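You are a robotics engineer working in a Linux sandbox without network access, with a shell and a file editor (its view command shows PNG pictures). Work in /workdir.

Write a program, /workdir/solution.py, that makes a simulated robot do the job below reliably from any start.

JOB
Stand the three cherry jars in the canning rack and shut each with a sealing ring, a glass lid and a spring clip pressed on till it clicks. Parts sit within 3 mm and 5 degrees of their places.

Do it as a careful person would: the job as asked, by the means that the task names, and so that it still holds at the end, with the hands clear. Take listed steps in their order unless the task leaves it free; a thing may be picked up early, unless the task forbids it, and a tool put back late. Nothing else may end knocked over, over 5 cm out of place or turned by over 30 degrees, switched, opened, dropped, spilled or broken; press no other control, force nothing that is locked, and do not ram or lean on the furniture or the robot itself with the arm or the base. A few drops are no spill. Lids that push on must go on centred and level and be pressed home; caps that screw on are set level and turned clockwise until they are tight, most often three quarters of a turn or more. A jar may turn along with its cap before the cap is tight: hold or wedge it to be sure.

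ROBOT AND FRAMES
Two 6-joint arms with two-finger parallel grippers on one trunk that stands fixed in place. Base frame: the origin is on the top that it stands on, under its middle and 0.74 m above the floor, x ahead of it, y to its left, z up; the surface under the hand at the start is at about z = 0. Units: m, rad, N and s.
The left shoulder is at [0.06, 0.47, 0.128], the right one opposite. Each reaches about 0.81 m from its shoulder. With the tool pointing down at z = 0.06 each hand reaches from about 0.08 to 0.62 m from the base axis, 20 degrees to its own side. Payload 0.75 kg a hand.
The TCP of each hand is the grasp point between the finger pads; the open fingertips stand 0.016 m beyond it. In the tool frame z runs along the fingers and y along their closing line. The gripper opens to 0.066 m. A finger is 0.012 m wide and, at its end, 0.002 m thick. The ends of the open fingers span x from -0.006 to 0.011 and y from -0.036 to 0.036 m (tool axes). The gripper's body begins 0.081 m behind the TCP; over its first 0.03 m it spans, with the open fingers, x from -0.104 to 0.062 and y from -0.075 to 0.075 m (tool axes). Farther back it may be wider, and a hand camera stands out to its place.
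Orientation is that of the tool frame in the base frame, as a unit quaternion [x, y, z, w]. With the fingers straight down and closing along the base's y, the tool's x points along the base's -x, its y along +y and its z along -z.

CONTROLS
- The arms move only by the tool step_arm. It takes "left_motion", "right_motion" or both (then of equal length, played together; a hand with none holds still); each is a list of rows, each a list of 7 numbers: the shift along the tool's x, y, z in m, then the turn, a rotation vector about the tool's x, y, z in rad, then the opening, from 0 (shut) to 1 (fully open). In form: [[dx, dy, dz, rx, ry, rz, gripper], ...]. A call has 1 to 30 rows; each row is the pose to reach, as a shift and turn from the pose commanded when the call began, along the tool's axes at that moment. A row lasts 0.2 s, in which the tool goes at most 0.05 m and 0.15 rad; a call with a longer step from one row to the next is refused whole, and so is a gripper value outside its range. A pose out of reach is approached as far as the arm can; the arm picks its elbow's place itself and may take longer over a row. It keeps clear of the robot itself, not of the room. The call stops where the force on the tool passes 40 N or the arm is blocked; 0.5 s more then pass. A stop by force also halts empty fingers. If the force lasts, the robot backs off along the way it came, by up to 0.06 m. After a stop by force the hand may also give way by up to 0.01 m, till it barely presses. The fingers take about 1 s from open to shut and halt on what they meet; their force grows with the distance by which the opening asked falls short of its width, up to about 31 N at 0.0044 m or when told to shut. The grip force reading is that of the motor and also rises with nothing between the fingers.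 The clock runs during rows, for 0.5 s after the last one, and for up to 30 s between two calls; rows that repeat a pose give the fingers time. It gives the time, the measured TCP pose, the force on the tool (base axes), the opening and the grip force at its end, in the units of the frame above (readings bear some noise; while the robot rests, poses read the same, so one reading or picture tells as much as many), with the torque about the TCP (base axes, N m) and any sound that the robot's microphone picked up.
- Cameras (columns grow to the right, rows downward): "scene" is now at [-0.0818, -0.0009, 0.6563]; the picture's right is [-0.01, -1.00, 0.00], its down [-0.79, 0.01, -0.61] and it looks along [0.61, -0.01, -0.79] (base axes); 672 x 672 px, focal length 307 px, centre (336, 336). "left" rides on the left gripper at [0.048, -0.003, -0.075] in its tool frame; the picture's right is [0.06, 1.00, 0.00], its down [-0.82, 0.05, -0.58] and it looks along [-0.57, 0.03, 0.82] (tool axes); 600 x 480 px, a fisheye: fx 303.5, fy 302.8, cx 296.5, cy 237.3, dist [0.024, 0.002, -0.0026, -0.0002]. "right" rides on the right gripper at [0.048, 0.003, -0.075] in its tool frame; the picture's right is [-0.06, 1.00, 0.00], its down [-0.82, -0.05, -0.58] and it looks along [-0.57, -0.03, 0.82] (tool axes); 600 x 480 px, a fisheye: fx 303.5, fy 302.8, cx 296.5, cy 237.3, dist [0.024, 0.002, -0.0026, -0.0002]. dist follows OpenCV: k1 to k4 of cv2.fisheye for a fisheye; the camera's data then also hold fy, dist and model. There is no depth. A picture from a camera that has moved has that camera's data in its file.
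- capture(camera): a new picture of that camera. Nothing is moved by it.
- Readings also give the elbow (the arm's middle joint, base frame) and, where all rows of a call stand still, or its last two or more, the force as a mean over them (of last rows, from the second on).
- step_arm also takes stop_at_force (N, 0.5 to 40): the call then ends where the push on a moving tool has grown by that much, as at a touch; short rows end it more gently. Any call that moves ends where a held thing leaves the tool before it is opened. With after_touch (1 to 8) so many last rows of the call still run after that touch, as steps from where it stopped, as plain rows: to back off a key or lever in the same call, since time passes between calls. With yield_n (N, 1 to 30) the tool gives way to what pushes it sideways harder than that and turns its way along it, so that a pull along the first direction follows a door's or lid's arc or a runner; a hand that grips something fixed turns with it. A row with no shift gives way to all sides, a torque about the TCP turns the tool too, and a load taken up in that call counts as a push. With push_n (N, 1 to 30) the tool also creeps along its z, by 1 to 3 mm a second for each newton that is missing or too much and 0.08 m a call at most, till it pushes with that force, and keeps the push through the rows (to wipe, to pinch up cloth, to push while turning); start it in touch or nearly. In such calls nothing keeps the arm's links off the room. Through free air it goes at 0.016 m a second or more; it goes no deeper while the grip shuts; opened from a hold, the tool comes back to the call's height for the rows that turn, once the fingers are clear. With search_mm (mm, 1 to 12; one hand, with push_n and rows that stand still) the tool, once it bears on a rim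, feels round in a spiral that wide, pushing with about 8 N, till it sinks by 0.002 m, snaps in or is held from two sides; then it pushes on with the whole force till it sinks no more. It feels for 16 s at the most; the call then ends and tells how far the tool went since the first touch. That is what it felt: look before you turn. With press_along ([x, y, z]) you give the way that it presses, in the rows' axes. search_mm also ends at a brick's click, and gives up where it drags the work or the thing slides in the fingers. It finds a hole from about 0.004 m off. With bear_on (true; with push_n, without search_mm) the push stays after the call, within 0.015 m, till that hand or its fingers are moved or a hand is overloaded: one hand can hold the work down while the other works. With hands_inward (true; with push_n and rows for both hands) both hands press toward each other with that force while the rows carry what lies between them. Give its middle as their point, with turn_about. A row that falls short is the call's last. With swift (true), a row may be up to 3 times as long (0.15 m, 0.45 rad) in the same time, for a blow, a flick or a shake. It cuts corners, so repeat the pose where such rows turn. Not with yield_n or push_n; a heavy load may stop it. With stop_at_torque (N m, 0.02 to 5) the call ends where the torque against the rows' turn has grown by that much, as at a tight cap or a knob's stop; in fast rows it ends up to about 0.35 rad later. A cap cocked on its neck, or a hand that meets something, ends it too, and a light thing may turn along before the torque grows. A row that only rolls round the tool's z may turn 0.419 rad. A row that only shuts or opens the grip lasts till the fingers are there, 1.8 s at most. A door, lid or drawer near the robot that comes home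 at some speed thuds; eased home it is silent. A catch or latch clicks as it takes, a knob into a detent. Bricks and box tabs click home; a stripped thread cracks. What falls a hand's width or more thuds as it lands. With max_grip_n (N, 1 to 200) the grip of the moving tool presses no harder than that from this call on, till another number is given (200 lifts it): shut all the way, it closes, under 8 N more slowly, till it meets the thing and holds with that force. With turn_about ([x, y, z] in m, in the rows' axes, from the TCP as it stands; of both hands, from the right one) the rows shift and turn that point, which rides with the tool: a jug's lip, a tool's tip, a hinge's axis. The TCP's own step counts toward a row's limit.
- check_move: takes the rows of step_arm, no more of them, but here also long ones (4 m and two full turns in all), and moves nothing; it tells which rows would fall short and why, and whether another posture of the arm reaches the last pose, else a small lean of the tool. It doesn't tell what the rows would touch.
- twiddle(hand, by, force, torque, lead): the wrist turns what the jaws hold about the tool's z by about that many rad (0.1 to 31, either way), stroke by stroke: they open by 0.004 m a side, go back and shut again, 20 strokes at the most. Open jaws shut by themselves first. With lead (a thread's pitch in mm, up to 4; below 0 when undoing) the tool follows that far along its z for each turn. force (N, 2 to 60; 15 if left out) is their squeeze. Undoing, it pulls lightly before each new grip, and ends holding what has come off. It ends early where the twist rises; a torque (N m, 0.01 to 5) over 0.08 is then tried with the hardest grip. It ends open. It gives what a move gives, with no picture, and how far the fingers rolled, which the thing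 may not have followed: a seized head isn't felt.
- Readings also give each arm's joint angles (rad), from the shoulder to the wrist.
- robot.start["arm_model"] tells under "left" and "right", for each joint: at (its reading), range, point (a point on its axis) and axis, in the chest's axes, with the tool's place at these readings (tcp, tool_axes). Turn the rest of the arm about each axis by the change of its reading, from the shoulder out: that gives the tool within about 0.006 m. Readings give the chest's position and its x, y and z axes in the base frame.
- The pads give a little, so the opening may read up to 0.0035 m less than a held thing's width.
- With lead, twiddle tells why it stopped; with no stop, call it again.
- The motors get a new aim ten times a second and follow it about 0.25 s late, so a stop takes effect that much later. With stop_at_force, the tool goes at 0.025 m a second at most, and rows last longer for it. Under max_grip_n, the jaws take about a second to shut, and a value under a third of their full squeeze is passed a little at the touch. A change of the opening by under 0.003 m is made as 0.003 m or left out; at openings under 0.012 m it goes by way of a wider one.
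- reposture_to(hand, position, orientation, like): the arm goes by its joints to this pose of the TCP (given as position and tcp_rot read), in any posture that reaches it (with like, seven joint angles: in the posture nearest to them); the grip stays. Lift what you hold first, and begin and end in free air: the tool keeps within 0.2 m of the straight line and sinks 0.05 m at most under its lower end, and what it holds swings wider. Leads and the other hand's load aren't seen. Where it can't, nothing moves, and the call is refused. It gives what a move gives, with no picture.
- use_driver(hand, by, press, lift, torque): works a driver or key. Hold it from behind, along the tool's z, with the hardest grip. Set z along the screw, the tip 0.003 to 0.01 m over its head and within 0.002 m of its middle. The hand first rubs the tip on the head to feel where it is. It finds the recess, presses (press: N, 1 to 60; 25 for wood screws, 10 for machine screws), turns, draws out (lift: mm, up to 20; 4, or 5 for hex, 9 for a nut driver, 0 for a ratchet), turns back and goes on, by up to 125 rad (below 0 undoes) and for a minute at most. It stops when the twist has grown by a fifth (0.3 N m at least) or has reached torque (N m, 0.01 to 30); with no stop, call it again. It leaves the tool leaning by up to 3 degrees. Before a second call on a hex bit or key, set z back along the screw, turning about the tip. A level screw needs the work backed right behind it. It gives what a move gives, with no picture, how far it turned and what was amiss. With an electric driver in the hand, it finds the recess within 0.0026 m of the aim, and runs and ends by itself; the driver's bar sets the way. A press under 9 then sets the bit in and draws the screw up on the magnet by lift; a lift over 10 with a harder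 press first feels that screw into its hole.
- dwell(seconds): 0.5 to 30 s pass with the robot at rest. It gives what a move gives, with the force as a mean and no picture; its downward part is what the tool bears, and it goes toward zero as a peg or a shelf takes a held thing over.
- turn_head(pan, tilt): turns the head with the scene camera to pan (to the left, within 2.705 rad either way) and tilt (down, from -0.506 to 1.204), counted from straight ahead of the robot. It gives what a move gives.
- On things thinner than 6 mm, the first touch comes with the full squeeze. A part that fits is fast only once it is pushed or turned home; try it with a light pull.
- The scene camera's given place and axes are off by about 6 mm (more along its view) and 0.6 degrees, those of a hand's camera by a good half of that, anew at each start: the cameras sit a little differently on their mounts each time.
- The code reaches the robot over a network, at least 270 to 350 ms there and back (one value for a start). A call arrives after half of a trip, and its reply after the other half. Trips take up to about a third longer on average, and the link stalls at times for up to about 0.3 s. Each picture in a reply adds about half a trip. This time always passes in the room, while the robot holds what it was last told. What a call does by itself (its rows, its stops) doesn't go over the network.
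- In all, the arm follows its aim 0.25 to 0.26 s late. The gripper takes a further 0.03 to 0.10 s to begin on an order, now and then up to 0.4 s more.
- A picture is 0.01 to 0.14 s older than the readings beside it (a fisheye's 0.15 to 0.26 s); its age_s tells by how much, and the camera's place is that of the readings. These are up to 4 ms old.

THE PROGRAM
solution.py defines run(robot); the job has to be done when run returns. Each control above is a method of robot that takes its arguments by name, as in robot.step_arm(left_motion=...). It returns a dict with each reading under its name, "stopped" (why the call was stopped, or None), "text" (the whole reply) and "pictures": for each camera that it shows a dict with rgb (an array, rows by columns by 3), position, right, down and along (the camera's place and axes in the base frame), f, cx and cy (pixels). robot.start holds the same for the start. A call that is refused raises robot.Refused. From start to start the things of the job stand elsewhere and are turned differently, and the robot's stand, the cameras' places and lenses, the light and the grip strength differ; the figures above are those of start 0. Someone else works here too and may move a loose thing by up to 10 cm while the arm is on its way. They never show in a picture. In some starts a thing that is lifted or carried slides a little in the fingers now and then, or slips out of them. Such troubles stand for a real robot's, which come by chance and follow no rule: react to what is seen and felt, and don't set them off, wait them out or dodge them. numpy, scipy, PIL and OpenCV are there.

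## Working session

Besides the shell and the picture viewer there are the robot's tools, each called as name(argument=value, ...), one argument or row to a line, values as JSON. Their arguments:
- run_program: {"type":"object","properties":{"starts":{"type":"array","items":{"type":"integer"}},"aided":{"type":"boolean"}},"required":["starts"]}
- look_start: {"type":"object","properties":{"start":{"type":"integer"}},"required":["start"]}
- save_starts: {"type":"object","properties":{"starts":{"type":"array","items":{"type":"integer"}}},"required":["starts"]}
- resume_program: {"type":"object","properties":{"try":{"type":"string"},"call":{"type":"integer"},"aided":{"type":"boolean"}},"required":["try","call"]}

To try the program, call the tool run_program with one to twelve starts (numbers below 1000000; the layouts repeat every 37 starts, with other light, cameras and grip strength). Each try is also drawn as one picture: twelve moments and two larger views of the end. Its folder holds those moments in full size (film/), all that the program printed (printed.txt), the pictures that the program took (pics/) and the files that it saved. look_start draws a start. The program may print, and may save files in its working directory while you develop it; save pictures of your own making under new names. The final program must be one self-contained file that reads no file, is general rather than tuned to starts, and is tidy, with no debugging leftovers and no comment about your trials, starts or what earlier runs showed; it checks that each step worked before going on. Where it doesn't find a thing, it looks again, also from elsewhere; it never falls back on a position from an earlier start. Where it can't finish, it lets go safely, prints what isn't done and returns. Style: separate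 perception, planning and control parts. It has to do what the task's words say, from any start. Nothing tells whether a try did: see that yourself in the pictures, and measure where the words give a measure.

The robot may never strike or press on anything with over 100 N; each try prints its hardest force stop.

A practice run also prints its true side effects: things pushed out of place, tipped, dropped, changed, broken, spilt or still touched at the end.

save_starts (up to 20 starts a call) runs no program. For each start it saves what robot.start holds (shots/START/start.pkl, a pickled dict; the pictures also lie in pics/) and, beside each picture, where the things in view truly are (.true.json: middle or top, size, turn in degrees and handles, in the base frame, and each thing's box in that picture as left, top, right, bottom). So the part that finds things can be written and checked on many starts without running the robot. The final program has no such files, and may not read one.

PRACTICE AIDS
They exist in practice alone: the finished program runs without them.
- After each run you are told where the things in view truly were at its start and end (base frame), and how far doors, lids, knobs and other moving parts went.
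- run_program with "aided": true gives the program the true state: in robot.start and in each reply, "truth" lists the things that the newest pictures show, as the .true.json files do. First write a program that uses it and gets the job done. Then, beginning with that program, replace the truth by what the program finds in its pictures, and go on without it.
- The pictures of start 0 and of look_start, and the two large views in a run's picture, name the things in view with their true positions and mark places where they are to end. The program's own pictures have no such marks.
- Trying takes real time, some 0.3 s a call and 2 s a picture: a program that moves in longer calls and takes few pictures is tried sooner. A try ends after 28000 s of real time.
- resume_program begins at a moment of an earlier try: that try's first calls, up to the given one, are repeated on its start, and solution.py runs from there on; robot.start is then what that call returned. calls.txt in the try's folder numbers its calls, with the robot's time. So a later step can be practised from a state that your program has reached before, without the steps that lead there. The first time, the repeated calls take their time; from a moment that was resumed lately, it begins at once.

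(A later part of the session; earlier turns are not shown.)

```bash
cd /workdir; cat dev/src/10_geometry* dev/src/20_parts* dev/src/30_calibration*
```

```text
"""Stand three cherry jars in the canning rack and shut each with ring, lid and clip.

Parts of the program: geometry, perception, planning, control and the job itself.
Units are metres, radians and newtons; poses are 4 x 4 matrices in the base frame.
"""
import copy
import itertools
from collections import Counter
from contextlib import suppress
from dataclasses import dataclass
from functools import cached_property, partial

import cv2
import numpy as np
from scipy import ndimage
from scipy.optimize import least_squares
from scipy.sparse import coo_matrix, csgraph
from scipy.spatial import cKDTree
from scipy.spatial.transform import Rotation

# =====================================================================================
# Geometry
# =====================================================================================

X, Y, Z = np.eye(3)
SIDES = ("left", "right")
rad = np.radians
inv = np.linalg.inv
norm = np.linalg.norm


class Trouble(Exception):
    """A step that did not work out."""


# Odd pictures or readings can also upset the sums; that, too, only ends the step at hand.
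MISHAPS = (Trouble, ArithmeticError, LookupError, ValueError, cv2.error)


def turn(axis, angle):
    """Rotation matrices about the x (0), y (1) or z (2) axis."""
    angle = np.asarray(angle, float)
    i, j = (axis + 1) % 3, (axis + 2) % 3
    matrix = np.zeros(angle.shape + (3, 3))
    matrix[..., axis, axis] = 1.0
    matrix[..., i, i] = matrix[..., j, j] = np.cos(angle)
    matrix[..., j, i] = np.sin(angle)
    matrix[..., i, j] = -matrix[..., j, i]
    return matrix


def from_rotvec(vector):
    return cv2.Rodrigues(np.array(vector, float))[0]


def to_rotvec(matrix):
    return Rotation.from_matrix(matrix[..., :3, :3]).as_rotvec()


def pose(position=(0.0, 0.0, 0.0), rotation=np.eye(3)):
    position = np.asarray(position, float)
    result = np.zeros(position.shape[:-1] + (4, 4))
    result[..., :3, :3], result[..., :3, 3], result[..., 3, 3] = rotation, position, 1.0
    return result


def small_pose(six):
    """The pose for a shift (first three numbers) and a rotation vector (last three)."""
    return pose(six[:3], from_rotvec(six[3:]))


def flat_pose(x, y, z, yaw):
    return pose((x, y, z), turn(2, yaw))


def about_z(count):
    """Poses turned about z all the way round."""
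    return np.array([flat_pose(0, 0, 0, angle) for angle in np.arange(count) * 2 * np.pi / count])


def shifted(frame, shift):
    return pose(frame[:3, 3] + shift, frame[:3, :3])


def blend(first, second, share):
    rotation = from_rotvec(share * to_rotvec(first[:3, :3].T @ second[:3, :3]))
    return pose(first[:3, 3] + share * (second[:3, 3] - first[:3, 3]), first[:3, :3] @ rotation)


def apply(frame, points):
    return np.asarray(points, float) @ frame[:3, :3].T + frame[:3, 3]


def spread_out(frames, points):
    """The same points in each of many frames."""
    return points @ frames[:, :3, :3].transpose(0, 2, 1) + frames[:, None, :3, 3]


def unit(vector):
    return vector / (norm(vector, axis=-1, keepdims=True) + 1e-12)


def wrap(angle, period=2 * np.pi):
    return (angle + period / 2) % period - period / 2


def bearing(vector):
    return np.arctan2(vector[1], vector[0])


def heading(angle):
    return np.stack([np.cos(angle), np.sin(angle), np.zeros_like(angle)], -1)


def spokes(count):
    """Level unit vectors all the way round."""
    return heading(np.arange(count) * 2 * np.pi / count)


def angle_between(first, second):
    return np.arccos(np.clip(unit(first) @ unit(second), -1.0, 1.0))


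def tool_axes(azimuth, lean=0.0):
    """Fingers down with the camera looking towards azimuth, the tips then leant that way."""
    return turn(2, azimuth) @ turn(1, np.pi - lean)


class Kinematics:
    """The nominal arm: waist, shoulder, elbow and a three-joint wrist."""

    UPPER_ARM = np.array([0.0595, 0.0, 0.3])
    FOREARM = 0.3
    HAND = 0.1997
    JOINTS = [0, 1, 3, 4, 5, 6]
    MASSES = ((1, 0.8), (2, 0.3), (3, 0.45), (5, 0.75))

    def __init__(self, start, side):
        model = start["arm_model"][side]
        self.shoulder = np.round(np.add(start["chest position"], model["point"][1]), 3)
        mirrored = np.sign(model["axis"][0][2])
        self.sign = np.array([mirrored, 1, 1, mirrored, 1, mirrored])
        self.low, self.high = np.array(model["range"])[self.JOINTS].T

    def chain(self, q):
        """Elbow, wrist centre and tool pose for one or many sets of joint angles."""
        q = np.asarray(q, float)
        waist = turn(2, q[..., 0])
        elbow = self.shoulder + waist @ turn(1, q[..., 1]) @ self.UPPER_ARM
        forearm = waist @ turn(1, q[..., 1] + q[..., 2])
        wrist = elbow + self.FOREARM * forearm[..., 2]
        hand = forearm @ turn(2, q[..., 3]) @ turn(1, q[..., 4]) @ turn(2, q[..., 5])
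        return elbow, wrist, pose(wrist + self.HAND * hand[..., 2], hand)

    def forward(self, q):
        return self.chain(q)[2]

    def inverse(self, tool):
        """Joint angles, elbow up and wrist bent down, for one or many poses; NaN if out of reach."""
        x, y, z = np.moveaxis(tool[..., :3, 3] - self.HAND * tool[..., :3, 2] - self.shoulder, -1, 0)
        upper, kink = norm(self.UPPER_ARM), np.arctan2(self.UPPER_ARM[0], self.UPPER_ARM[2])
        cosine = (x * x + y * y + z * z - upper ** 2 - self.FOREARM ** 2) / (2 * upper * self.FOREARM)
        bend = np.arccos(np.where(np.abs(cosine) <= 1, cosine, np.nan))
        waist, elbow = np.arctan2(y, x), bend + kink
        shoulder = np.arctan2(np.hypot(x, y), z) - kink - np.arctan2(
            self.FOREARM * np.sin(bend), upper + self.FOREARM * cosine)
        rest = turn(1, -shoulder - elbow) @ turn(2, -waist) @ tool[..., :3, :3]
        return np.stack([waist, shoulder, elbow, np.arctan2(rest[..., 1, 2], rest[..., 0, 2]),
                         np.arccos(np.clip(rest[..., 2, 2], -1, 1)),
                         np.arctan2(rest[..., 2, 1], -rest[..., 2, 0])], -1)

    def axes(self, q):
        """A point on each joint's axis, and the axes."""
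        elbow, wrist, tool = self.chain(q)
        waist = turn(2, q[0])
        forearm = waist @ turn(1, q[1] + q[2]) @ turn(2, q[3])
        return (np.array([self.shoulder, self.shoulder, elbow, elbow, wrist, wrist]),
                np.array([Z, waist[:, 1], waist[:, 1], forearm[:, 2], forearm[:, 1], tool[:3, 2]]))

    def levers(self, q, point):
        """How each joint moves a point of the hand (6 x 3)."""
        origins, axes = self.axes(q)
        return np.cross(axes, point - origins)

    def gravity(self, q, payload=0.0):
        """The torque that the arm's weight and a payload put on each joint."""
        elbow, wrist, tool = self.chain(q)
        origins, axes = self.axes(q)
        centres = ((self.shoulder + elbow) / 2, elbow + 0.35 * (wrist - elbow),
                   elbow + 0.75 * (wrist - elbow), tool[:3, 3] - 0.12 * tool[:3, 2], tool[:3, 3])
        torque = np.zeros(6)
        for (last, mass), centre in zip(self.MASSES + ((5, payload),), centres):
            torque[:last + 1] -= 9.81 * mass * np.cross(axes, centre - origins)[:last + 1, 2]
        return torque


class ArmModel:
    """The true arm: the nominal one with errors in joint zeros, footing and camera mount."""

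    SPREAD = np.array([0.02, 0.012, 0.012, 0.04, 0.03, 0.03]
                      + [0.004] * 3 + [0.01] * 3 + [0.0025] * 3 + [0.005] * 3)

    def __init__(self, start, side):
        self.nominal = Kinematics(start, side)
        read = pose(start[side + "_position"],
                    Rotation.from_quat(start[side + "_tcp_rot"]).as_matrix())
        self.given_mount = inv(read) @ given_camera(start["pictures"][side])
        self.set_errors(np.zeros(len(self.SPREAD)))

    def set_errors(self, errors):
        self.errors = np.array(errors)
        foot = pose(self.nominal.shoulder)
        self.footing = foot @ small_pose(errors[6:12]) @ inv(foot)
        self.mount = self.given_mount @ small_pose(errors[12:])

    def tool(self, q):
        return self.footing @ self.nominal.forward(q + self.errors[:6])

    def camera(self, q):
        return self.tool(q) @ self.mount

    def joints(self, tool):
        return self.nominal.inverse(inv(self.footing) @ tool) - self.errors[:6]


def given_camera(picture):
    axes = np.array([picture["right"], picture["down"], picture["along"]]).T
    return pose(picture["position"], Rotation.from_matrix(axes).as_matrix())


class View:
    """A picture with its lens, the pose of its camera and, where known, those of tool and rack."""

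    def __init__(self, picture, camera):
        self.rgb = np.asarray(picture["rgb"], np.float32)
        self.camera = camera
        self.centre = np.array([picture["cx"], picture["cy"]], float)
        self.focal = np.array([picture["f"], picture.get("fy", picture["f"])], float)
        self.fisheye = picture.get("dist")
        self.clear = np.ones(self.rgb.shape[:2], np.float32)
        self.fields = {}
        self.tool = self.rack = None
        self.cluttered = True  # whether it may show straight edges that have nothing to do with the parts

    @property
    def eye(self):
        return self.camera[:3, 3]

    def hide(self, points):
        """Leave out the part of the picture that a body with these corners covers."""
        hull = cv2.convexHull(np.rint(self.project(points)).astype(np.int32))
        cv2.fillConvexPoly(self.clear, hull, 0.0)
        cv2.polylines(self.clear, [hull], True, 0.0, 5)

    def _stretch(self, angle):
        k, square = self.fisheye, angle * angle
        return 1 + square * (k[0] + square * (k[1] + square * (k[2] + square * k[3])))

    def project(self, points, camera=None):
        camera = self.camera if camera is None else camera
        local = (np.asarray(points, float) - camera[:3, 3]) @ camera[:3, :3]
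        if self.fisheye is None:
            scale = 1 / np.maximum(local[..., 2], 1e-6)
        else:
            off_axis = np.hypot(local[..., 0], local[..., 1]) + 1e-12
            angle = np.arctan2(off_axis, local[..., 2])
            scale = angle * self._stretch(np.minimum(angle, 1.5)) / off_axis
        return self.centre + self.focal * local[..., :2] * scale[..., None]

    def rays(self, pixels):
        plane = (np.asarray(pixels, float) - self.centre) / self.focal
        radius = norm(plane, axis=-1, keepdims=True) + 1e-12
        if self.fisheye is None:
            angle = np.arctan(radius)
        else:
            angle = radius
            for _ in range(6):
                angle = radius / self._stretch(angle)
        local = np.concatenate([plane * np.sin(angle) / radius, np.cos(angle)], -1)
        return local @ self.camera[:3, :3].T

    def on_level(self, pixels, height):
        rays = self.rays(pixels)
        return self.eye + rays * ((height - self.eye[2]) / np.minimum(rays[..., 2:], -1e-3))


def sample(image, pixels, outside=0.0):
    """Values of an image at sub-pixel places (an array of at least 1 x 1 x 2)."""
    pixels = np.asarray(pixels, np.float32)
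    flat = pixels.reshape(-1, pixels.shape[-2], 2)
    values = cv2.remap(image, flat, None, cv2.INTER_LINEAR, borderValue=(outside,) * 4)
    return values.reshape(pixels.shape[:-1] + image.shape[2:])


class Plan:
    """A level raster over the table; columns run along x and rows along y."""

    def __init__(self, low, high, step):
        self.low, self.step = np.array(low[:2], float), step
        x, y = (np.arange(a, b, step) for a, b in zip(low[:2], high[:2]))
        self.xy = np.stack(np.meshgrid(x, y), -1)

    @classmethod
    def around(cls, centre, half, step):
        return cls(np.subtract(centre[:2], half), np.add(centre[:2], half), step)

    def points(self, height):
        return np.dstack([self.xy, np.full(self.xy.shape[:2], height)])

    def draw(self, view, image, height):
        """An image of a view as it looks from straight above on the level at this height."""
        return sample(image, view.project(self.points(height)))

    def blur(self, image, size):
        return cv2.GaussianBlur(image, (0, 0), size / self.step)

    def peaks(self, score, apart, least):
        """Places (x, y, score) of the local maxima, best first, to a fraction of a cell."""
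        size = 2 * int(apart / self.step) + 1
        top = (score >= cv2.dilate(score, np.ones((size, size), np.uint8))) & (score > least)
        top[[0, -1]] = top[:, [0, -1]] = False
        row, column = np.nonzero(top)
        here, shifts = score[row, column], []
        for down, across in ((0, 1), (1, 0)):
            before, after = score[row - down, column - across], score[row + down, column + across]
            shifts.append(0.5 * (before - after) / np.minimum(before - 2 * here + after, -1e-9))
        found = np.c_[self.xy[row, column] + self.step * np.transpose(shifts), here]
        return found[np.argsort(-here)]


# Sizes of the things.  Jar, ring and lid have their origin in the middle of the underside,
# the ring with its tab along x.  The clip spans x, with its origin under its shoulders.

RACK_RADIUS = 0.115
PLATE_TOP = 0.01
CUP_TOP, CUP_RADIUS = 0.03, 0.032
CUPS = 0.062 * heading(rad([90, 210, 330])) + PLATE_TOP * Z
HANDLES = rad([30, 150, 270])
HANDLE_OUT, HANDLE_HALF, HANDLE_TOP = 0.105, 0.028, 0.045
HANDLE_LINE = np.array([(HANDLE_OUT, -0.0255, PLATE_TOP), (HANDLE_OUT, -0.0255, 0.0425),
                        (HANDLE_OUT, 0.0255, 0.0425), (HANDLE_OUT, 0.0255, PLATE_TOP)])
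HOLES = np.concatenate([0.113 * share * spokes(6 * (k + 1)) + PLATE_TOP * Z
                        for k, share in enumerate((0.16, 0.36, 0.56, 0.74, 0.9))])
BOARD_TOP, PEG_SEAT = 0.008, 0.02
RING_BOARD, CLIP_BOARD = (0.135, 0.105), (0.135, 0.04)
PEGS = np.array([(x, -0.05, 0.0) for x in (-0.09, 0.0, 0.09)])
BLOCK_HALF, BLOCK_TOP, BLOCK_PITCH = (0.025, 0.013), 0.038, 0.09
POT_RADIUS, POT_HEIGHT, POT_HANDLES = 0.122, 0.17, 0.157
LEAFLET_HALF, LEAFLET_DEPTH, LEAFLET_HEIGHT = 0.21, 0.193, 0.265

JAR_RADIUS, JAR_FLANGE, JAR_HEIGHT = 0.028, 0.082, 0.085
JAR_MASS = 0.2
RING_INNER, RING_OUTER, RING_HEIGHT = 0.0232, 0.0285, 0.003
TAB_END, TAB_HALF = 0.0375, 0.005
LID_RADIUS, LID_PLUG, LID_HEIGHT = 0.028, 0.009, 0.019
CLIP_HALF, CLIP_HUMP, CLIP_STAND = 0.007, 0.014, 0.027
CLIP_SIDE = np.array([[0.008, 0.0134], [0.012, 0.0006], [0.0294, 0.0006], [0.0294, -0.0196],
                      [0.0286, -0.0211], [0.0333, -0.0264]])
CLIP_LINE = np.insert(np.r_[CLIP_SIDE[::-1] * (-1, 1), CLIP_SIDE], 1, 0.0, axis=1)

# How high above the jar's foot each part sits in the end.
SEATS = {"jar": 0.0, "ring": JAR_FLANGE, "lid": JAR_HEIGHT - LID_PLUG,
         "clip": JAR_HEIGHT - LID_PLUG + LID_HEIGHT}


@dataclass(eq=False)
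class Thing:
    kind: str
    frame: np.ndarray
    score: float = 0.0
    guessed: bool = False  # whether it is still unsure which way up it lies
    failed: tuple = ()  # the tool's axes in tries at picking it up that came to nothing

    @property
    def position(self):
        return self.frame[:3, 3]


# =====================================================================================
# Perception
# =====================================================================================

def brightness(view):
    return np.log(view.rgb.mean(2) + 8)


def find_holes(view, centre):
    """Pixels of the round dark holes on the rack's plate around centre."""
    plan = Plan.around(centre, 0.16, 0.0007)
    grey = plan.draw(view, brightness(view), PLATE_TOP)
    smooth = plan.blur(grey, 0.0012)
    around = np.min([np.roll(smooth, tuple(np.rint(step[:2] * 0.0053 / plan.step).astype(int)), (0, 1))
                     for step in spokes(12)], 0)
    spots = plan.peaks(plan.blur(grey, 0.003) - plan.blur(grey, 0.001), 0.002, 0.02)
    cells = np.rint((spots[:, :2] - plan.low) / plan.step).astype(int)
    spots = spots[(around - smooth)[cells[:, 1], cells[:, 0]] > 0.12]
    return view.project(np.c_[spots[:, :2], np.full(len(spots), PLATE_TOP)])


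def align_holes(seen, rack, reach, swing, zoom):
    """Move points seen on the plate so that most of them lie on the rack's holes."""
    plan = Plan.around((0, 0), 0.26, 0.001)
    gaps = cKDTree(HOLES[:, :2]).query(plan.xy, distance_upper_bound=0.008)[0]
    reward = np.exp(-(gaps / 0.0025) ** 2)
    local = apply(inv(rack), seen)
    shifts = Plan.around((0, 0), reach, 0.002).xy.reshape(-1, 1, 2)
    best, moved = -1.0, None
    for angle, scale in itertools.product(np.arange(-swing, swing + 0.01, 0.025),
                                          np.arange(1 - zoom, 1.01 + zoom, 0.03)):
        trials = scale * (local @ turn(2, angle))[:, :2] + shifts
        cells = np.clip(np.rint((trials - plan.low) / plan.step).astype(int), 0, len(reward) - 1)
        scores = reward[cells[..., 1], cells[..., 0]].sum(1)
        if scores.max() > best:
            best, moved = scores.max(), trials[scores.argmax()]
    return moved


def match_holes(view, rack, reach, swing=0.0, zoom=0.0):
    """Which holes a view shows, their pixels and the camera pose that they imply; or None."""
    pixels = find_holes(view, rack[:3, 3])
    if len(pixels) < 12:
        return None
    holes, tree = apply(rack, HOLES), cKDTree(HOLES[:, :2])
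    local = align_holes(view.on_level(pixels, PLATE_TOP), rack, reach, swing, zoom)
    trial = copy.copy(view)
    for gate in (0.004, 0.003, 0.002, 0.001):
        gaps, index = tree.query(local)
        good = gaps < gate
        if good.sum() < 12:
            return None
        fit = least_squares(
            lambda step: (view.project(holes[index[good]], trial.camera @ small_pose(step))
                          - pixels[good]).ravel(), np.zeros(6), loss="soft_l1", f_scale=0.4)
        trial.camera = trial.camera @ small_pose(fit.x)
        local = apply(inv(rack), trial.on_level(pixels, PLATE_TOP))[:, :2]
    if good.sum() < 0.55 * len(pixels) or fit.fun.std() > 0.5:
        return None
    return index[good], pixels[good], trial.camera


def locate_rack(view, rack):
    """The rack's pose, near the given one, as its holes show it in a view; or None."""
    level = flat_pose(*rack[:2, 3], 0.0, bearing(rack[:, 0]))
    match = match_holes(view, level, 0.008, 0.025) or match_holes(view, level, 0.04, 0.125)
    if match is None:
        return None
    index, pixels, _ = match
    spread = np.array([0.05, 0.05, 0.001, 0.002, 0.002, 0.2])
    weight = np.sqrt(Calibration.HOLES_PER_VIEW / len(index)) / Calibration.PIXEL_NOISE
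    fit = least_squares(lambda step: np.r_[step, weight * (view.project(
        apply(level @ small_pose(step * spread), HOLES[index])) - pixels).ravel()], np.zeros(6))
    return level @ small_pose(fit.x * spread)


def align_views(views, rack):
    """Correct the cameras of views that show the rack, so that all show it at this pose."""
    for view in views:
        if view.rack is not None:
            view.camera, view.rack = rack @ inv(view.rack) @ view.camera, rack


def slopes(function, at, steps):
    """A function's value and its derivatives by finite differences."""
    value = function(at)
    return value, np.transpose([(function(at + step) - value) / step.sum() for step in np.diag(steps)])


class Calibration:
    """Fits both arms' errors and the rack's place to the holes that the hand cameras saw."""

    PIXEL_NOISE = 0.25
    HOLES_PER_VIEW = 12

    def __init__(self, models, rack):
        self.models = models
        self.place = np.array([rack[0, 3], rack[1, 3], bearing(rack[:, 0])])
        self.first_place = self.place.copy()
        self.sightings = []
        size = len(ArmModel.SPREAD)
        self.columns = {side: np.r_[k * size:(k + 1) * size, 2 * size:2 * size + 3]
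                        for k, side in enumerate(SIDES)}
        self.spread = np.r_[ArmModel.SPREAD, ArmModel.SPREAD, 0.01, 0.01, 0.1]
        self.information = np.diag(self.spread ** -2)

    @property
    def rack(self):
        return flat_pose(*self.place[:2], 0.0, self.place[2])

    def _linearise(self, side, q, view, index):
        """Where holes should show, how that depends on the unknowns, and the view's weight."""
        model, errors = self.models[side], self.models[side].errors

        def pixels(unknowns):
            model.set_errors(unknowns[:-3])
            rack = flat_pose(*unknowns[-3:-1], 0.0, unknowns[-1])
            return view.project(apply(rack, HOLES[index]), model.camera(q)).ravel()

        value, slope = slopes(pixels, np.r_[errors, self.place], np.full(len(errors) + 3, 1e-5))
        model.set_errors(errors)
        full = np.zeros((len(value), len(self.spread)))
        full[:, self.columns[side]] = slope
        return value, full, self.HOLES_PER_VIEW / len(index) / self.PIXEL_NOISE ** 2

    def add(self, side, q, view, index, pixels):
        """Take in one view and refit; returns the worst view's misfit in pixels."""
        self.sightings.append((side, q, view, index, pixels))
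        for _ in range(3):
            offsets = np.concatenate([self.models[s].errors for s in SIDES]
                                     + [self.place - self.first_place])
            self.information, pull, misfits = np.diag(self.spread ** -2), offsets / self.spread ** 2, []
            for *sighting, seen in self.sightings:
                value, slope, weight = self._linearise(*sighting)
                self.information = self.information + weight * slope.T @ slope
                pull = pull + weight * slope.T @ (value - seen.ravel())
                misfits.append(np.sqrt(np.mean((value - seen.ravel()) ** 2)))
            offsets = offsets - np.linalg.solve(self.information, pull)
            for s in SIDES:
                self.models[s].set_errors(offsets[self.columns[s][:-3]])
            self.place = self.first_place + offsets[-3:]
        return max(misfits)

    def gain(self, side, q, view):
        """How much a view from these joint angles would tell."""
        _, slope, weight = self._linearise(side, q, view, np.arange(0, len(HOLES), 5))
        return np.linalg.slogdet(self.information + weight * slope.T @ slope)[1]
```

```bash
cd /workdir; cat dev/src/40_finding*
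```

```text
# Things are found by their colours and by the directions of their edges.

def tints(rgb):
    """Red against green, blue against green, and green, all as logarithms."""
    red, green, blue = np.moveaxis(np.log(rgb + 8), -1, 0)
    return red - green, blue - green, green


def ramp(value, none, full):
    return np.clip((value - none) / (full - none), 0, 1)


def colour(red=(-9, 9), blue=(-9, 9), green=(0, 9)):
    """A test of how well colours lie within these ranges of tint."""
    def test(rgb):
        return np.prod([ramp(tint, low - soft, low + soft) * ramp(tint, high + soft, high - soft)
                        for tint, (low, high), soft in zip(tints(rgb), (red, blue, green), (0.04, 0.04, 0.2))], 0)
    return test


def levelled(cosine, sine):
    """A field of doubled angles whose length is near one on clear lines and near zero elsewhere."""
    strength = np.hypot(cosine, sine)
    floor = 8 * np.median(strength[strength > 0]) + 1e-9 if strength.any() else 1.0
    return np.dstack([cosine, sine]) / (cv2.dilate(strength, np.ones((3, 3), np.uint8)) + floor)[..., None]


def edges(rgb):
    smooth = np.atleast_3d(cv2.GaussianBlur(rgb, (0, 0), 0.8))
    dy, dx = np.gradient(smooth, axis=(0, 1))
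    return levelled((dx * dx - dy * dy).sum(2), 2 * (dx * dy).sum(2))


def sharpness(rgb):
    """Near one on edges that are sharp, and nil on soft shading."""
    fine, coarse = (norm(np.gradient(cv2.GaussianBlur(rgb, (0, 0), blur), axis=(0, 1)), axis=(0, 3))
                    for blur in (0.8, 2.4))
    return ramp(fine / (coarse + 1e-6), 1.1, 1.6)


def orange_edges(rgb):
    return edges(rgb[..., 0] - rgb[..., 1])


def bright_lines(rgb):
    dy, dx = np.gradient(cv2.GaussianBlur(np.sqrt(rgb @ np.float32([0.2, 0.1, 0.7])), (0, 0), 0.8))
    (dxy, dxx), dyy = np.gradient(dx), np.gradient(dy, axis=0)
    cosine, sine = (dyy - dxx) / 2, -dxy
    bend = np.hypot(cosine, sine)
    crest = np.maximum(bend - (dxx + dyy) / 2 - 0.3 * np.hypot(dx, dy), 0) ** 2 / (bend + 1e-9)
    return levelled(cosine * crest, sine * crest)


def agreement(field, across):
    """How well a field says that there is a line square to these unit vectors."""
    x, y = across[..., 0], across[..., 1]
    return field[..., 0] * (x * x - y * y) + field[..., 1] * 2 * x * y


def variety(agreements, across):
    """Near one where the lines that are found run all ways, and nil where they run alike, as on any straight edge."""
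    weights, doubled = np.maximum(agreements, 1e-3) ** 2, (across[..., 0] + 1j * across[..., 1]) ** 2
    return np.sqrt(np.maximum(0, 1 - np.abs((weights * doubled).sum(-1) / weights.sum(-1)) ** 2))


def circle(radius, height, facing=0, centre=(0.0, 0.0, 0.0), count=36):
    """Marks on an edge, each a point, a direction and the side from which alone it shows."""
    out = spokes(count)
    return np.stack([centre + radius * out + height * Z, np.cross(Z, out), facing * out], 1)


def polyline(corners, spacing, facing=(0.0, 0.0, 0.0)):
    marks = []
    for start, end in zip(np.array(corners), np.array(corners[1:])):
        count = max(1, round(norm(end - start) / spacing))
        marks += [(start + (k + 0.5) / count * (end - start), unit(end - start), facing) for k in range(count)]
    return np.array(marks)


def rectangle(half, height, spacing, centre=(0.0, 0.0, 0.0)):
    signs = [(1, 1, 1), (-1, 1, 1), (-1, -1, 1), (1, -1, 1), (1, 1, 1)]
    return polyline(np.multiply(signs, (*half, height)) + centre, spacing)


def rounds(height, *radii):
    return np.concatenate([circle(radius, height, count=18)[:, 0] for radius in radii])


def frames(half, height, *margins):
    return np.concatenate([rectangle(np.add(half, margin), height, 0.02)[:, 0] for margin in margins])


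@dataclass
class Look:
    """What a thing looks like, how it usually rests, and how far it may be from resting so."""
    lines: callable
    marks: np.ndarray
    paint: callable = None
    inside: np.ndarray = None
    outside: np.ndarray = None
    rest: np.ndarray = None
    yaws: np.ndarray = (0.0,)
    rise: float = 0.0
    tilt: float = 0.0
    spin: float = 0.15
    painted: float = 1.0  # how much its colour tells
    outline: bool = False  # whether it is round, and marked as it shows from the side of its x


def board_look(half, more_marks, yaws):
    return Look(edges, np.concatenate([rectangle(half, BOARD_TOP, 0.012)] + more_marks),
                colour(red=(0.1, 0.6), blue=(-9, -0.12)),
                frames(half, BOARD_TOP, -0.01, -0.03), frames(half, BOARD_TOP, 0.012, 0.025),
                pose(), rad(np.arange(0, yaws, 5)))


RED = colour(red=(0.42, 9), blue=(-0.24, 9))
ORANGE = colour(red=(0.55, 9), blue=(-9, -0.22))
TAB = [(RING_OUTER, TAB_HALF, 0.002), (TAB_END, TAB_HALF, 0.002),
       (TAB_END, -TAB_HALF, 0.002), (RING_OUTER, -TAB_HALF, 0.002)]
LEAFLET_FACE = np.array([(0, 1, 0), (0, -1, 0), (1, -1, 1), (1, 1, 1), (0, 1, 0)]) * (
    LEAFLET_DEPTH, LEAFLET_HALF, LEAFLET_HEIGHT)
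LOOKS = {
    "rack": Look(edges, np.concatenate([circle(RACK_RADIUS, PLATE_TOP, -1, count=60)]
                                       + [circle(0.031, CUP_TOP - PLATE_TOP, 0, cup) for cup in CUPS]),
                 colour(red=(-0.07, 0.13), blue=(-0.14, 0.06), green=(4.0, 9)),
                 rounds(PLATE_TOP, 0.03, 0.09, 0.105), rounds(PLATE_TOP, 0.13, 0.14),
                 pose(), rad(np.arange(0, 120, 5))),
    "ring board": board_look(RING_BOARD, [circle(0.022, PEG_SEAT + 0.002, 0, peg, 12) for peg in PEGS], 360),
    "clip board": board_look(CLIP_BOARD, [rectangle(BLOCK_HALF, BLOCK_TOP, 0.012, k * BLOCK_PITCH * X)
                                          for k in (-1, 0, 1)], 180),
    "pot": Look(edges, np.r_[circle(POT_RADIUS, POT_HEIGHT, count=72), circle(POT_RADIUS, 0.003, 1, count=72)],
                colour(red=(-9, -0.06), blue=(0.02, 9)), rounds(0.0, 0.06, 0.11), None, pose(), spin=0.0),
    "leaflet": Look(edges, polyline(LEAFLET_FACE, 0.015), colour(red=(-0.04, 0.15), green=(4.6, 9)),
                    polyline(LEAFLET_FACE[:2] + (0.015, 0, 0.02), 0.015)[:, 0],
                    polyline(LEAFLET_FACE[[3, 0, 1, 2]] * (0.6, 1.25, 0) - 0.02 * X, 0.015)[:, 0],
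                    pose(), rad(np.arange(-45, 46, 3))),
    "jar": Look(edges, np.r_[circle(0.0203, JAR_HEIGHT), circle(0.0274, 0.0647), circle(0.0278, JAR_FLANGE)],
                RED, np.r_[rounds(0.066, 0.014), rounds(0.04, 0.012), rounds(0.015, 0.012)],
                rounds(0.066, 0.04), pose()),
    "ring": Look(orange_edges, np.r_[circle(RING_OUTER, 0.0, 1), circle(RING_OUTER, RING_HEIGHT, -1),
                                     circle(RING_INNER, RING_HEIGHT, 1), circle(RING_INNER, 0.001, -1),
                                     polyline(TAB, 0.0015)],
                 ORANGE, np.r_[rounds(0.002, 0.026), [(0.034, y, 0.002) for y in (-0.002, 0, 0, 0.002)]],
                 rounds(0.002, 0.017), pose(0.012 * Z), rad(np.arange(0, 360, 20)), 0.012, 0.12),
    "lid": Look(edges, np.r_[circle(0.0277, 0.0175), circle(0.022, 0.0185), circle(0.0278, 0.0085, 1)],
                colour(red=(-9, 0.1), green=(3.7, 9)), rounds(0.018, 0.025), None,
                pose(0.004 * Z), (0.0,), 0.006, 0.25),
    "clip": Look(bright_lines, np.concatenate([polyline(CLIP_LINE + side * CLIP_HALF * Y, 0.0025, side * Y)
                                               for side in (-1, 1)]),
                 rest=pose(0.012 * Z, turn(0, np.pi / 2)), yaws=rad(np.arange(0, 360, 10)), rise=0.006, tilt=0.25),
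}
# The same parts as they look from any side.
WHOLE_LOOKS = {
    "jar": Look(edges, np.concatenate([LOOKS["jar"].marks, circle(0.0274, 0.0095, 1), circle(0.027, 0.002, 1)] + [
        polyline([(0.004, y, 0.011), (0.004, y, 0.061)], 0.0025) for y in (-0.027, 0.027)]),
        RED, np.r_[rounds(0.055, 0.012), rounds(0.04, 0.012), rounds(0.02, 0.012)],
        rise=0.003, tilt=0.1, painted=0.5, outline=True),
    "ring": LOOKS["ring"],
    "lid": Look(edges, np.r_[LOOKS["lid"].marks[:72], circle(0.0278, 0.0095), circle(0.017, 0.0005, count=18)],
                LOOKS["lid"].paint, LOOKS["lid"].inside, rise=0.003, tilt=0.1, painted=0.3),
    "clip": Look(edges, np.concatenate(
        [polyline(CLIP_LINE + side * CLIP_HALF * Y, 0.0025) for side in (-1, 1)]
        + [polyline([(x, -CLIP_HALF, z), (x, CLIP_HALF, z)], 0.0025)
           for x, z in ((-0.03, 0.0012), (-0.008, 0.014), (0.008, 0.014), (0.03, 0.0012))]), rise=0.003, tilt=0.1),
}


# How each part can lie by itself: upright, on its side or upside down.
LIES = {kind: turn(0, rad(angles)) for kind, angles in (
    ("jar", [0, 90]), ("ring", [0]), ("lid", [0, 90, 180]), ("clip", [0, 90, 180]))}


def at_rest(thing):
    """Whether a thing is about the usual way up."""
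    usual = thing.frame[2, :3] @ LOOKS[thing.kind].rest[2, :3]
    return (abs(usual) if thing.kind == "clip" else usual) > np.cos(rad(20))


def look_of(thing):
    return LOOKS[thing.kind] if at_rest(thing) else WHOLE_LOOKS[thing.kind]


def middle(thing):
    """The middle of what shows of a thing."""
    return apply(thing.frame, look_of(thing).marks[:, 0].mean(0))


def field_of(view, feature):
    """A feature of a view's picture, which is nil where the view is not clear."""
    if feature not in view.fields:
        view.fields[feature] = (np.atleast_3d(feature(view.rgb)) * view.clear[..., None]).squeeze()
    return view.fields[feature]


def scan(look, rest, view, plan, count):
    """The places on a plan that most resemble a thing at rest, as (score, frame)."""
    marks = np.c_[apply(rest, look.marks[:, 0]), look.marks[:, 1] @ rest[:3, :3].T]
    marks = marks[(look.marks[:, 2] @ rest[2, :3] > -0.5) & (np.abs(marks[:, 5]) < 0.1)]
    patches = [(apply(rest, points), sign * 0.5 / len(points))
               for points, sign in ((look.inside, 1), (look.outside, -1)) if points is not None]
    points = np.concatenate([marks[:, :3]] + [patch for patch, _ in patches])
    shares = np.concatenate([np.zeros(len(marks))] + [np.full(len(patch), share) for patch, share in patches])
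    tiers = ndimage.label(np.bincount(np.rint(points[:, 2] / 0.004).astype(int)))[0][
        np.rint(points[:, 2] / 0.004).astype(int)]
    size = int(np.hypot(*points[:, :2].T).max() / plan.step) + 2
    rows, columns = plan.xy.shape[:2]
    wider = Plan(plan.low - size * plan.step, plan.xy[-1, -1] + (size + 0.5) * plan.step, plan.step)
    scores = np.zeros((len(look.yaws), rows, columns), np.float32)
    for tier in np.unique(tiers):
        chosen = tiers == tier
        pixels = view.project(wider.points(points[chosen, 2].mean()))
        rgb, clear = sample(view.rgb, pixels), sample(view.clear, pixels)
        layers = np.dstack([look.lines(rgb), look.paint(rgb) if look.paint else clear]).astype(np.float32)
        layers = cv2.GaussianBlur(layers * cv2.erode(clear, None)[..., None], (0, 0), 1.0)
        for score, yaw in zip(scores, look.yaws):
            doubled = 2 * (bearing(marks[:, 3:].T) + yaw + np.pi / 2)
            directions = 1.5 * heading(doubled)[:, :2] / len(marks)
            weights = np.c_[np.pad(directions, ((0, len(points) - len(marks)), (0, 0))), shares]
            cells = np.rint(points @ turn(2, yaw).T / plan.step).astype(int)[chosen] + size
            kernel = np.zeros((2 * size + 1, 2 * size + 1, 3), np.float32)
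            np.add.at(kernel, (cells[:, 1], cells[:, 0]), weights[chosen])
            for k in np.flatnonzero(kernel.any((0, 1))):
                score += cv2.filter2D(layers[..., k], -1, kernel[..., k])[size:-size, size:-size]
    found = []
    for x, y, score in plan.peaks(scores.max(0), 0.012, 0.05)[:count]:
        column, row = np.rint((np.array([x, y]) - plan.low) / plan.step).astype(int)
        found.append((score, flat_pose(x, y, 0.0, look.yaws[scores[:, row, column].argmax()]) @ rest))
    return found


def as_marked(look, frames, eye):
    """The same poses of a thing, a round one being turned about its axis to face the eye."""
    if not look.outline:
        return frames
    local = ((eye - frames[..., :3, 3])[..., None, :] @ frames[..., :3, :3])[..., 0, :]
    return frames @ pose(0 * local, turn(2, bearing(local.T)))


def shown_marks(look, frame, view):
    """Marks that face a view: points, pixels, unit vectors across them, and pixels per metre of shift."""
    frame = as_marked(look, frame, view.eye)
    points = apply(frame, look.marks[:, 0])
    along, facing = (look.marks[:, k] @ frame[:3, :3].T for k in (1, 2))
    towards = (facing * (view.eye - points)).sum(1)
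    shown = towards >= min(0.0, np.median(towards))
    points, along = points[shown], along[shown]
    pixels = view.project(points + 1e-4 * np.r_[[0 * X], np.eye(3)][:, None])
    flow = (pixels[1:] - pixels[0]) / 1e-4
    across = unit(np.einsum("knp,nk->np", flow, along)[:, ::-1] * (1, -1))
    return points, pixels[0], across, np.einsum("knp,np->nk", flow, across)


def fit(look, seed, views, spread, reach, pivot):
    """Draw a thing's marks onto the lines that the views show within reach of them.

    It may shift along and turn about the axes of pivot, by about the six numbers of spread.
    """
    state, frame = np.zeros(6), seed
    for width in np.geomspace(reach, 0.0003, 12):
        stiffness, pull = np.eye(6), -state
        for view in views:
            points, pixels, across, gains = shown_marks(look, frame, view)
            sigma = max(0.9, width * np.median(norm(gains, axis=1)))
            offsets = np.linspace(-2.2, 2.2, 2 * int(3 * sigma) + 3) * sigma
            field = sample(field_of(view, look.lines), pixels[:, None] + offsets[:, None] * across[:, None])
            votes = np.maximum(agreement(field, across[:, None]), 0) ** 3 * np.exp(-(offsets / sigma) ** 2 / 2)
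            total = votes.sum(1) + 1e-9
            trust = total / (total + 0.15) * 30 / len(look.marks) / sigma ** 2
            slope = np.c_[gains @ pivot[:3, :3], np.cross(points - pivot[:3, 3], gains) @ pivot[:3, :3]] * spread
            stiffness = stiffness + (slope.T * trust) @ slope
            pull = pull + (slope.T * trust) @ (1.3 * votes @ offsets / total)
        state = state + np.linalg.solve(stiffness, pull)
        frame = pivot @ small_pose(state * spread) @ inv(pivot) @ seed
    return frame


def likeness(look, frame, view):
    """How well a view shows a thing at this place, and what share of it the view takes in."""
    _, pixels, across, _ = shown_marks(look, frame, view)
    seen = sample(view.clear, pixels[None]).sum()
    field = sample(field_of(view, look.lines), pixels[:, None] + np.array([[-0.5], [0.5]]) * across[:, None])
    agreements = agreement(field, across[:, None]).max(1)
    score = agreements.sum() / (seen + 5) * (variety(agreements, across) if look.tilt and view.cluttered else 1.0)
    if look.paint:
        inside = view.project(apply(frame, look.inside))[None]
        paint, clear = sample(field_of(view, look.paint), inside), sample(view.clear, inside)
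        score *= ramp(paint.sum() / (clear.sum() + 0.1), 0.04, 0.3)
    return score, seen / len(pixels)


def rating(look, frame, views):
    scores, shares = np.transpose([likeness(look, frame, view) for view in views])
    return float(scores @ shares / (shares.sum() + 0.05))


def blind_to(view, pixels):
    """A view in which the lines at and beside the marked pixels don't count."""
    view = copy.copy(view)
    view.clear, view.fields = view.clear * (1 - cv2.dilate(pixels.astype(np.uint8), np.ones((5, 5), np.uint8))), {}
    return view


def ring_state(ring, views):
    """Whether a ring is "bare", "veiled" by glass (dimmed, yet redder than its middle) or "gone"."""
    band, centre = (np.array([sample(view.rgb, view.project(apply(ring.frame, rounds(RING_HEIGHT, radius)))[None])
                              for view in views]) for radius in (0.0258, 0.012))
    if np.median(ORANGE(band).mean((1, 2))) > 0.28:
        return "bare"
    return "veiled" if np.median(tints(band)[0]) - np.median(tints(centre)[0]) > 0.08 else "gone"


def with_tab(ring, views):
    """A ring turned about its axis till its tab is where the views show one, if it is not there already."""
    frames = ring.frame @ about_z(72)
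    tabs = spread_out(frames, np.array([(x, y, 0.002) for x in (0.033, 0.0355) for y in (-0.003, 0.0, 0.003)]))
    orange, clear = (sum(sample(image(view), view.project(tabs)).mean(1) for view in views)
                     for image in (partial(field_of, feature=ORANGE), lambda view: view.clear))
    shown = orange / (clear + 0.5)
    return Thing("ring", frames[shown.argmax() if shown.max() > 0.15 + 1.5 * shown[0] else 0], ring.score)


def best_views(views, point, count):
    """The views that show a point best."""
    def price(view):
        patch = view.project(point + 0.02 * spokes(8))[None]
        return norm(view.eye - point) ** 2 / (view.eye[2] - point[2]) / (sample(view.clear, patch).mean() + 1e-3)
    return [view for view in sorted(views, key=price)[:count] if 0 < price(view) < 2.5]


def place(thing, views, shift, tries=1):
    """A thing put where it fits the views best, within about shift of where it is taken to be."""
    look = look_of(thing)
    spread = np.array([shift, shift, look.rise, look.tilt, look.tilt, look.spin])
    return best_fit(thing, look, views, spread, pose(middle(thing)), tries)


def best_fit(thing, look, views, spread, pivot, tries):
    draws = np.random.default_rng(0).normal(size=(tries, 6)) * spread * (np.arange(tries) > 0)[:, None]
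    seeds = [pivot @ small_pose(draw) @ inv(pivot) @ thing.frame for draw in draws]
    options = [fit(look, seed, views, spread, 0.002 + spread[0] / 4, pivot) for seed in seeds]
    return max((Thing(thing.kind, frame, rating(look, frame, views)) for frame in options), key=by_score)


def by_score(thing):
    return thing.score


def place_held(thing, views, tool):
    """A thing between the fingers, which can have slid along them or swung about their closing line."""
    look = LOOKS["clip"] if thing.kind == "clip" and at_rest(thing) else WHOLE_LOOKS[thing.kind]
    return best_fit(thing, look, views, np.array([0.002, 0.0004, 0.002, 0.01, 0.06, 0.02]), tool @ pose(TIP), 9)


def place_under_ring(jar, view):
    """A jar that shows past a ring held over it."""
    return place(jar, [blind_to(view, cv2.dilate(ORANGE(view.rgb).astype(np.float32), None) > 0.5)], 0.001, 3)


def find(kind, views, plans, count):
    """Things of a kind that show in the views, each view being searched over its plan; best first."""
    look, seeds, found = LOOKS[kind], [], []
    rests = [shifted(look.rest, rise * Z) for rise in {-look.rise * 0.7, look.rise * 0.7}]
    hints = sorted((hint for view, plan in zip(views, plans) for rest in rests
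                    for hint in scan(look, rest, view, plan, count + 2)), key=lambda hint: -hint[0])
    for _, seed in hints:
        if len(seeds) < 4 * count + 2 and all(norm((seed - other)[:2, 3]) > 0.008 for other in seeds):
            seeds.append(seed)
            good = best_views(views, seed[:3, 3], 3)
            found += [place(Thing(kind, seed), good, plans[0].step * 2, 5 if look.tilt else 2)] if good else []
    return distinct(found)


def distinct(found):
    """The best of the things found at each place, best first."""
    things = []
    for thing in sorted(found, key=by_score, reverse=True):
        if all(norm(middle(thing) - middle(other)) > 0.03 for other in things):
            things.append(thing)
    return things
```

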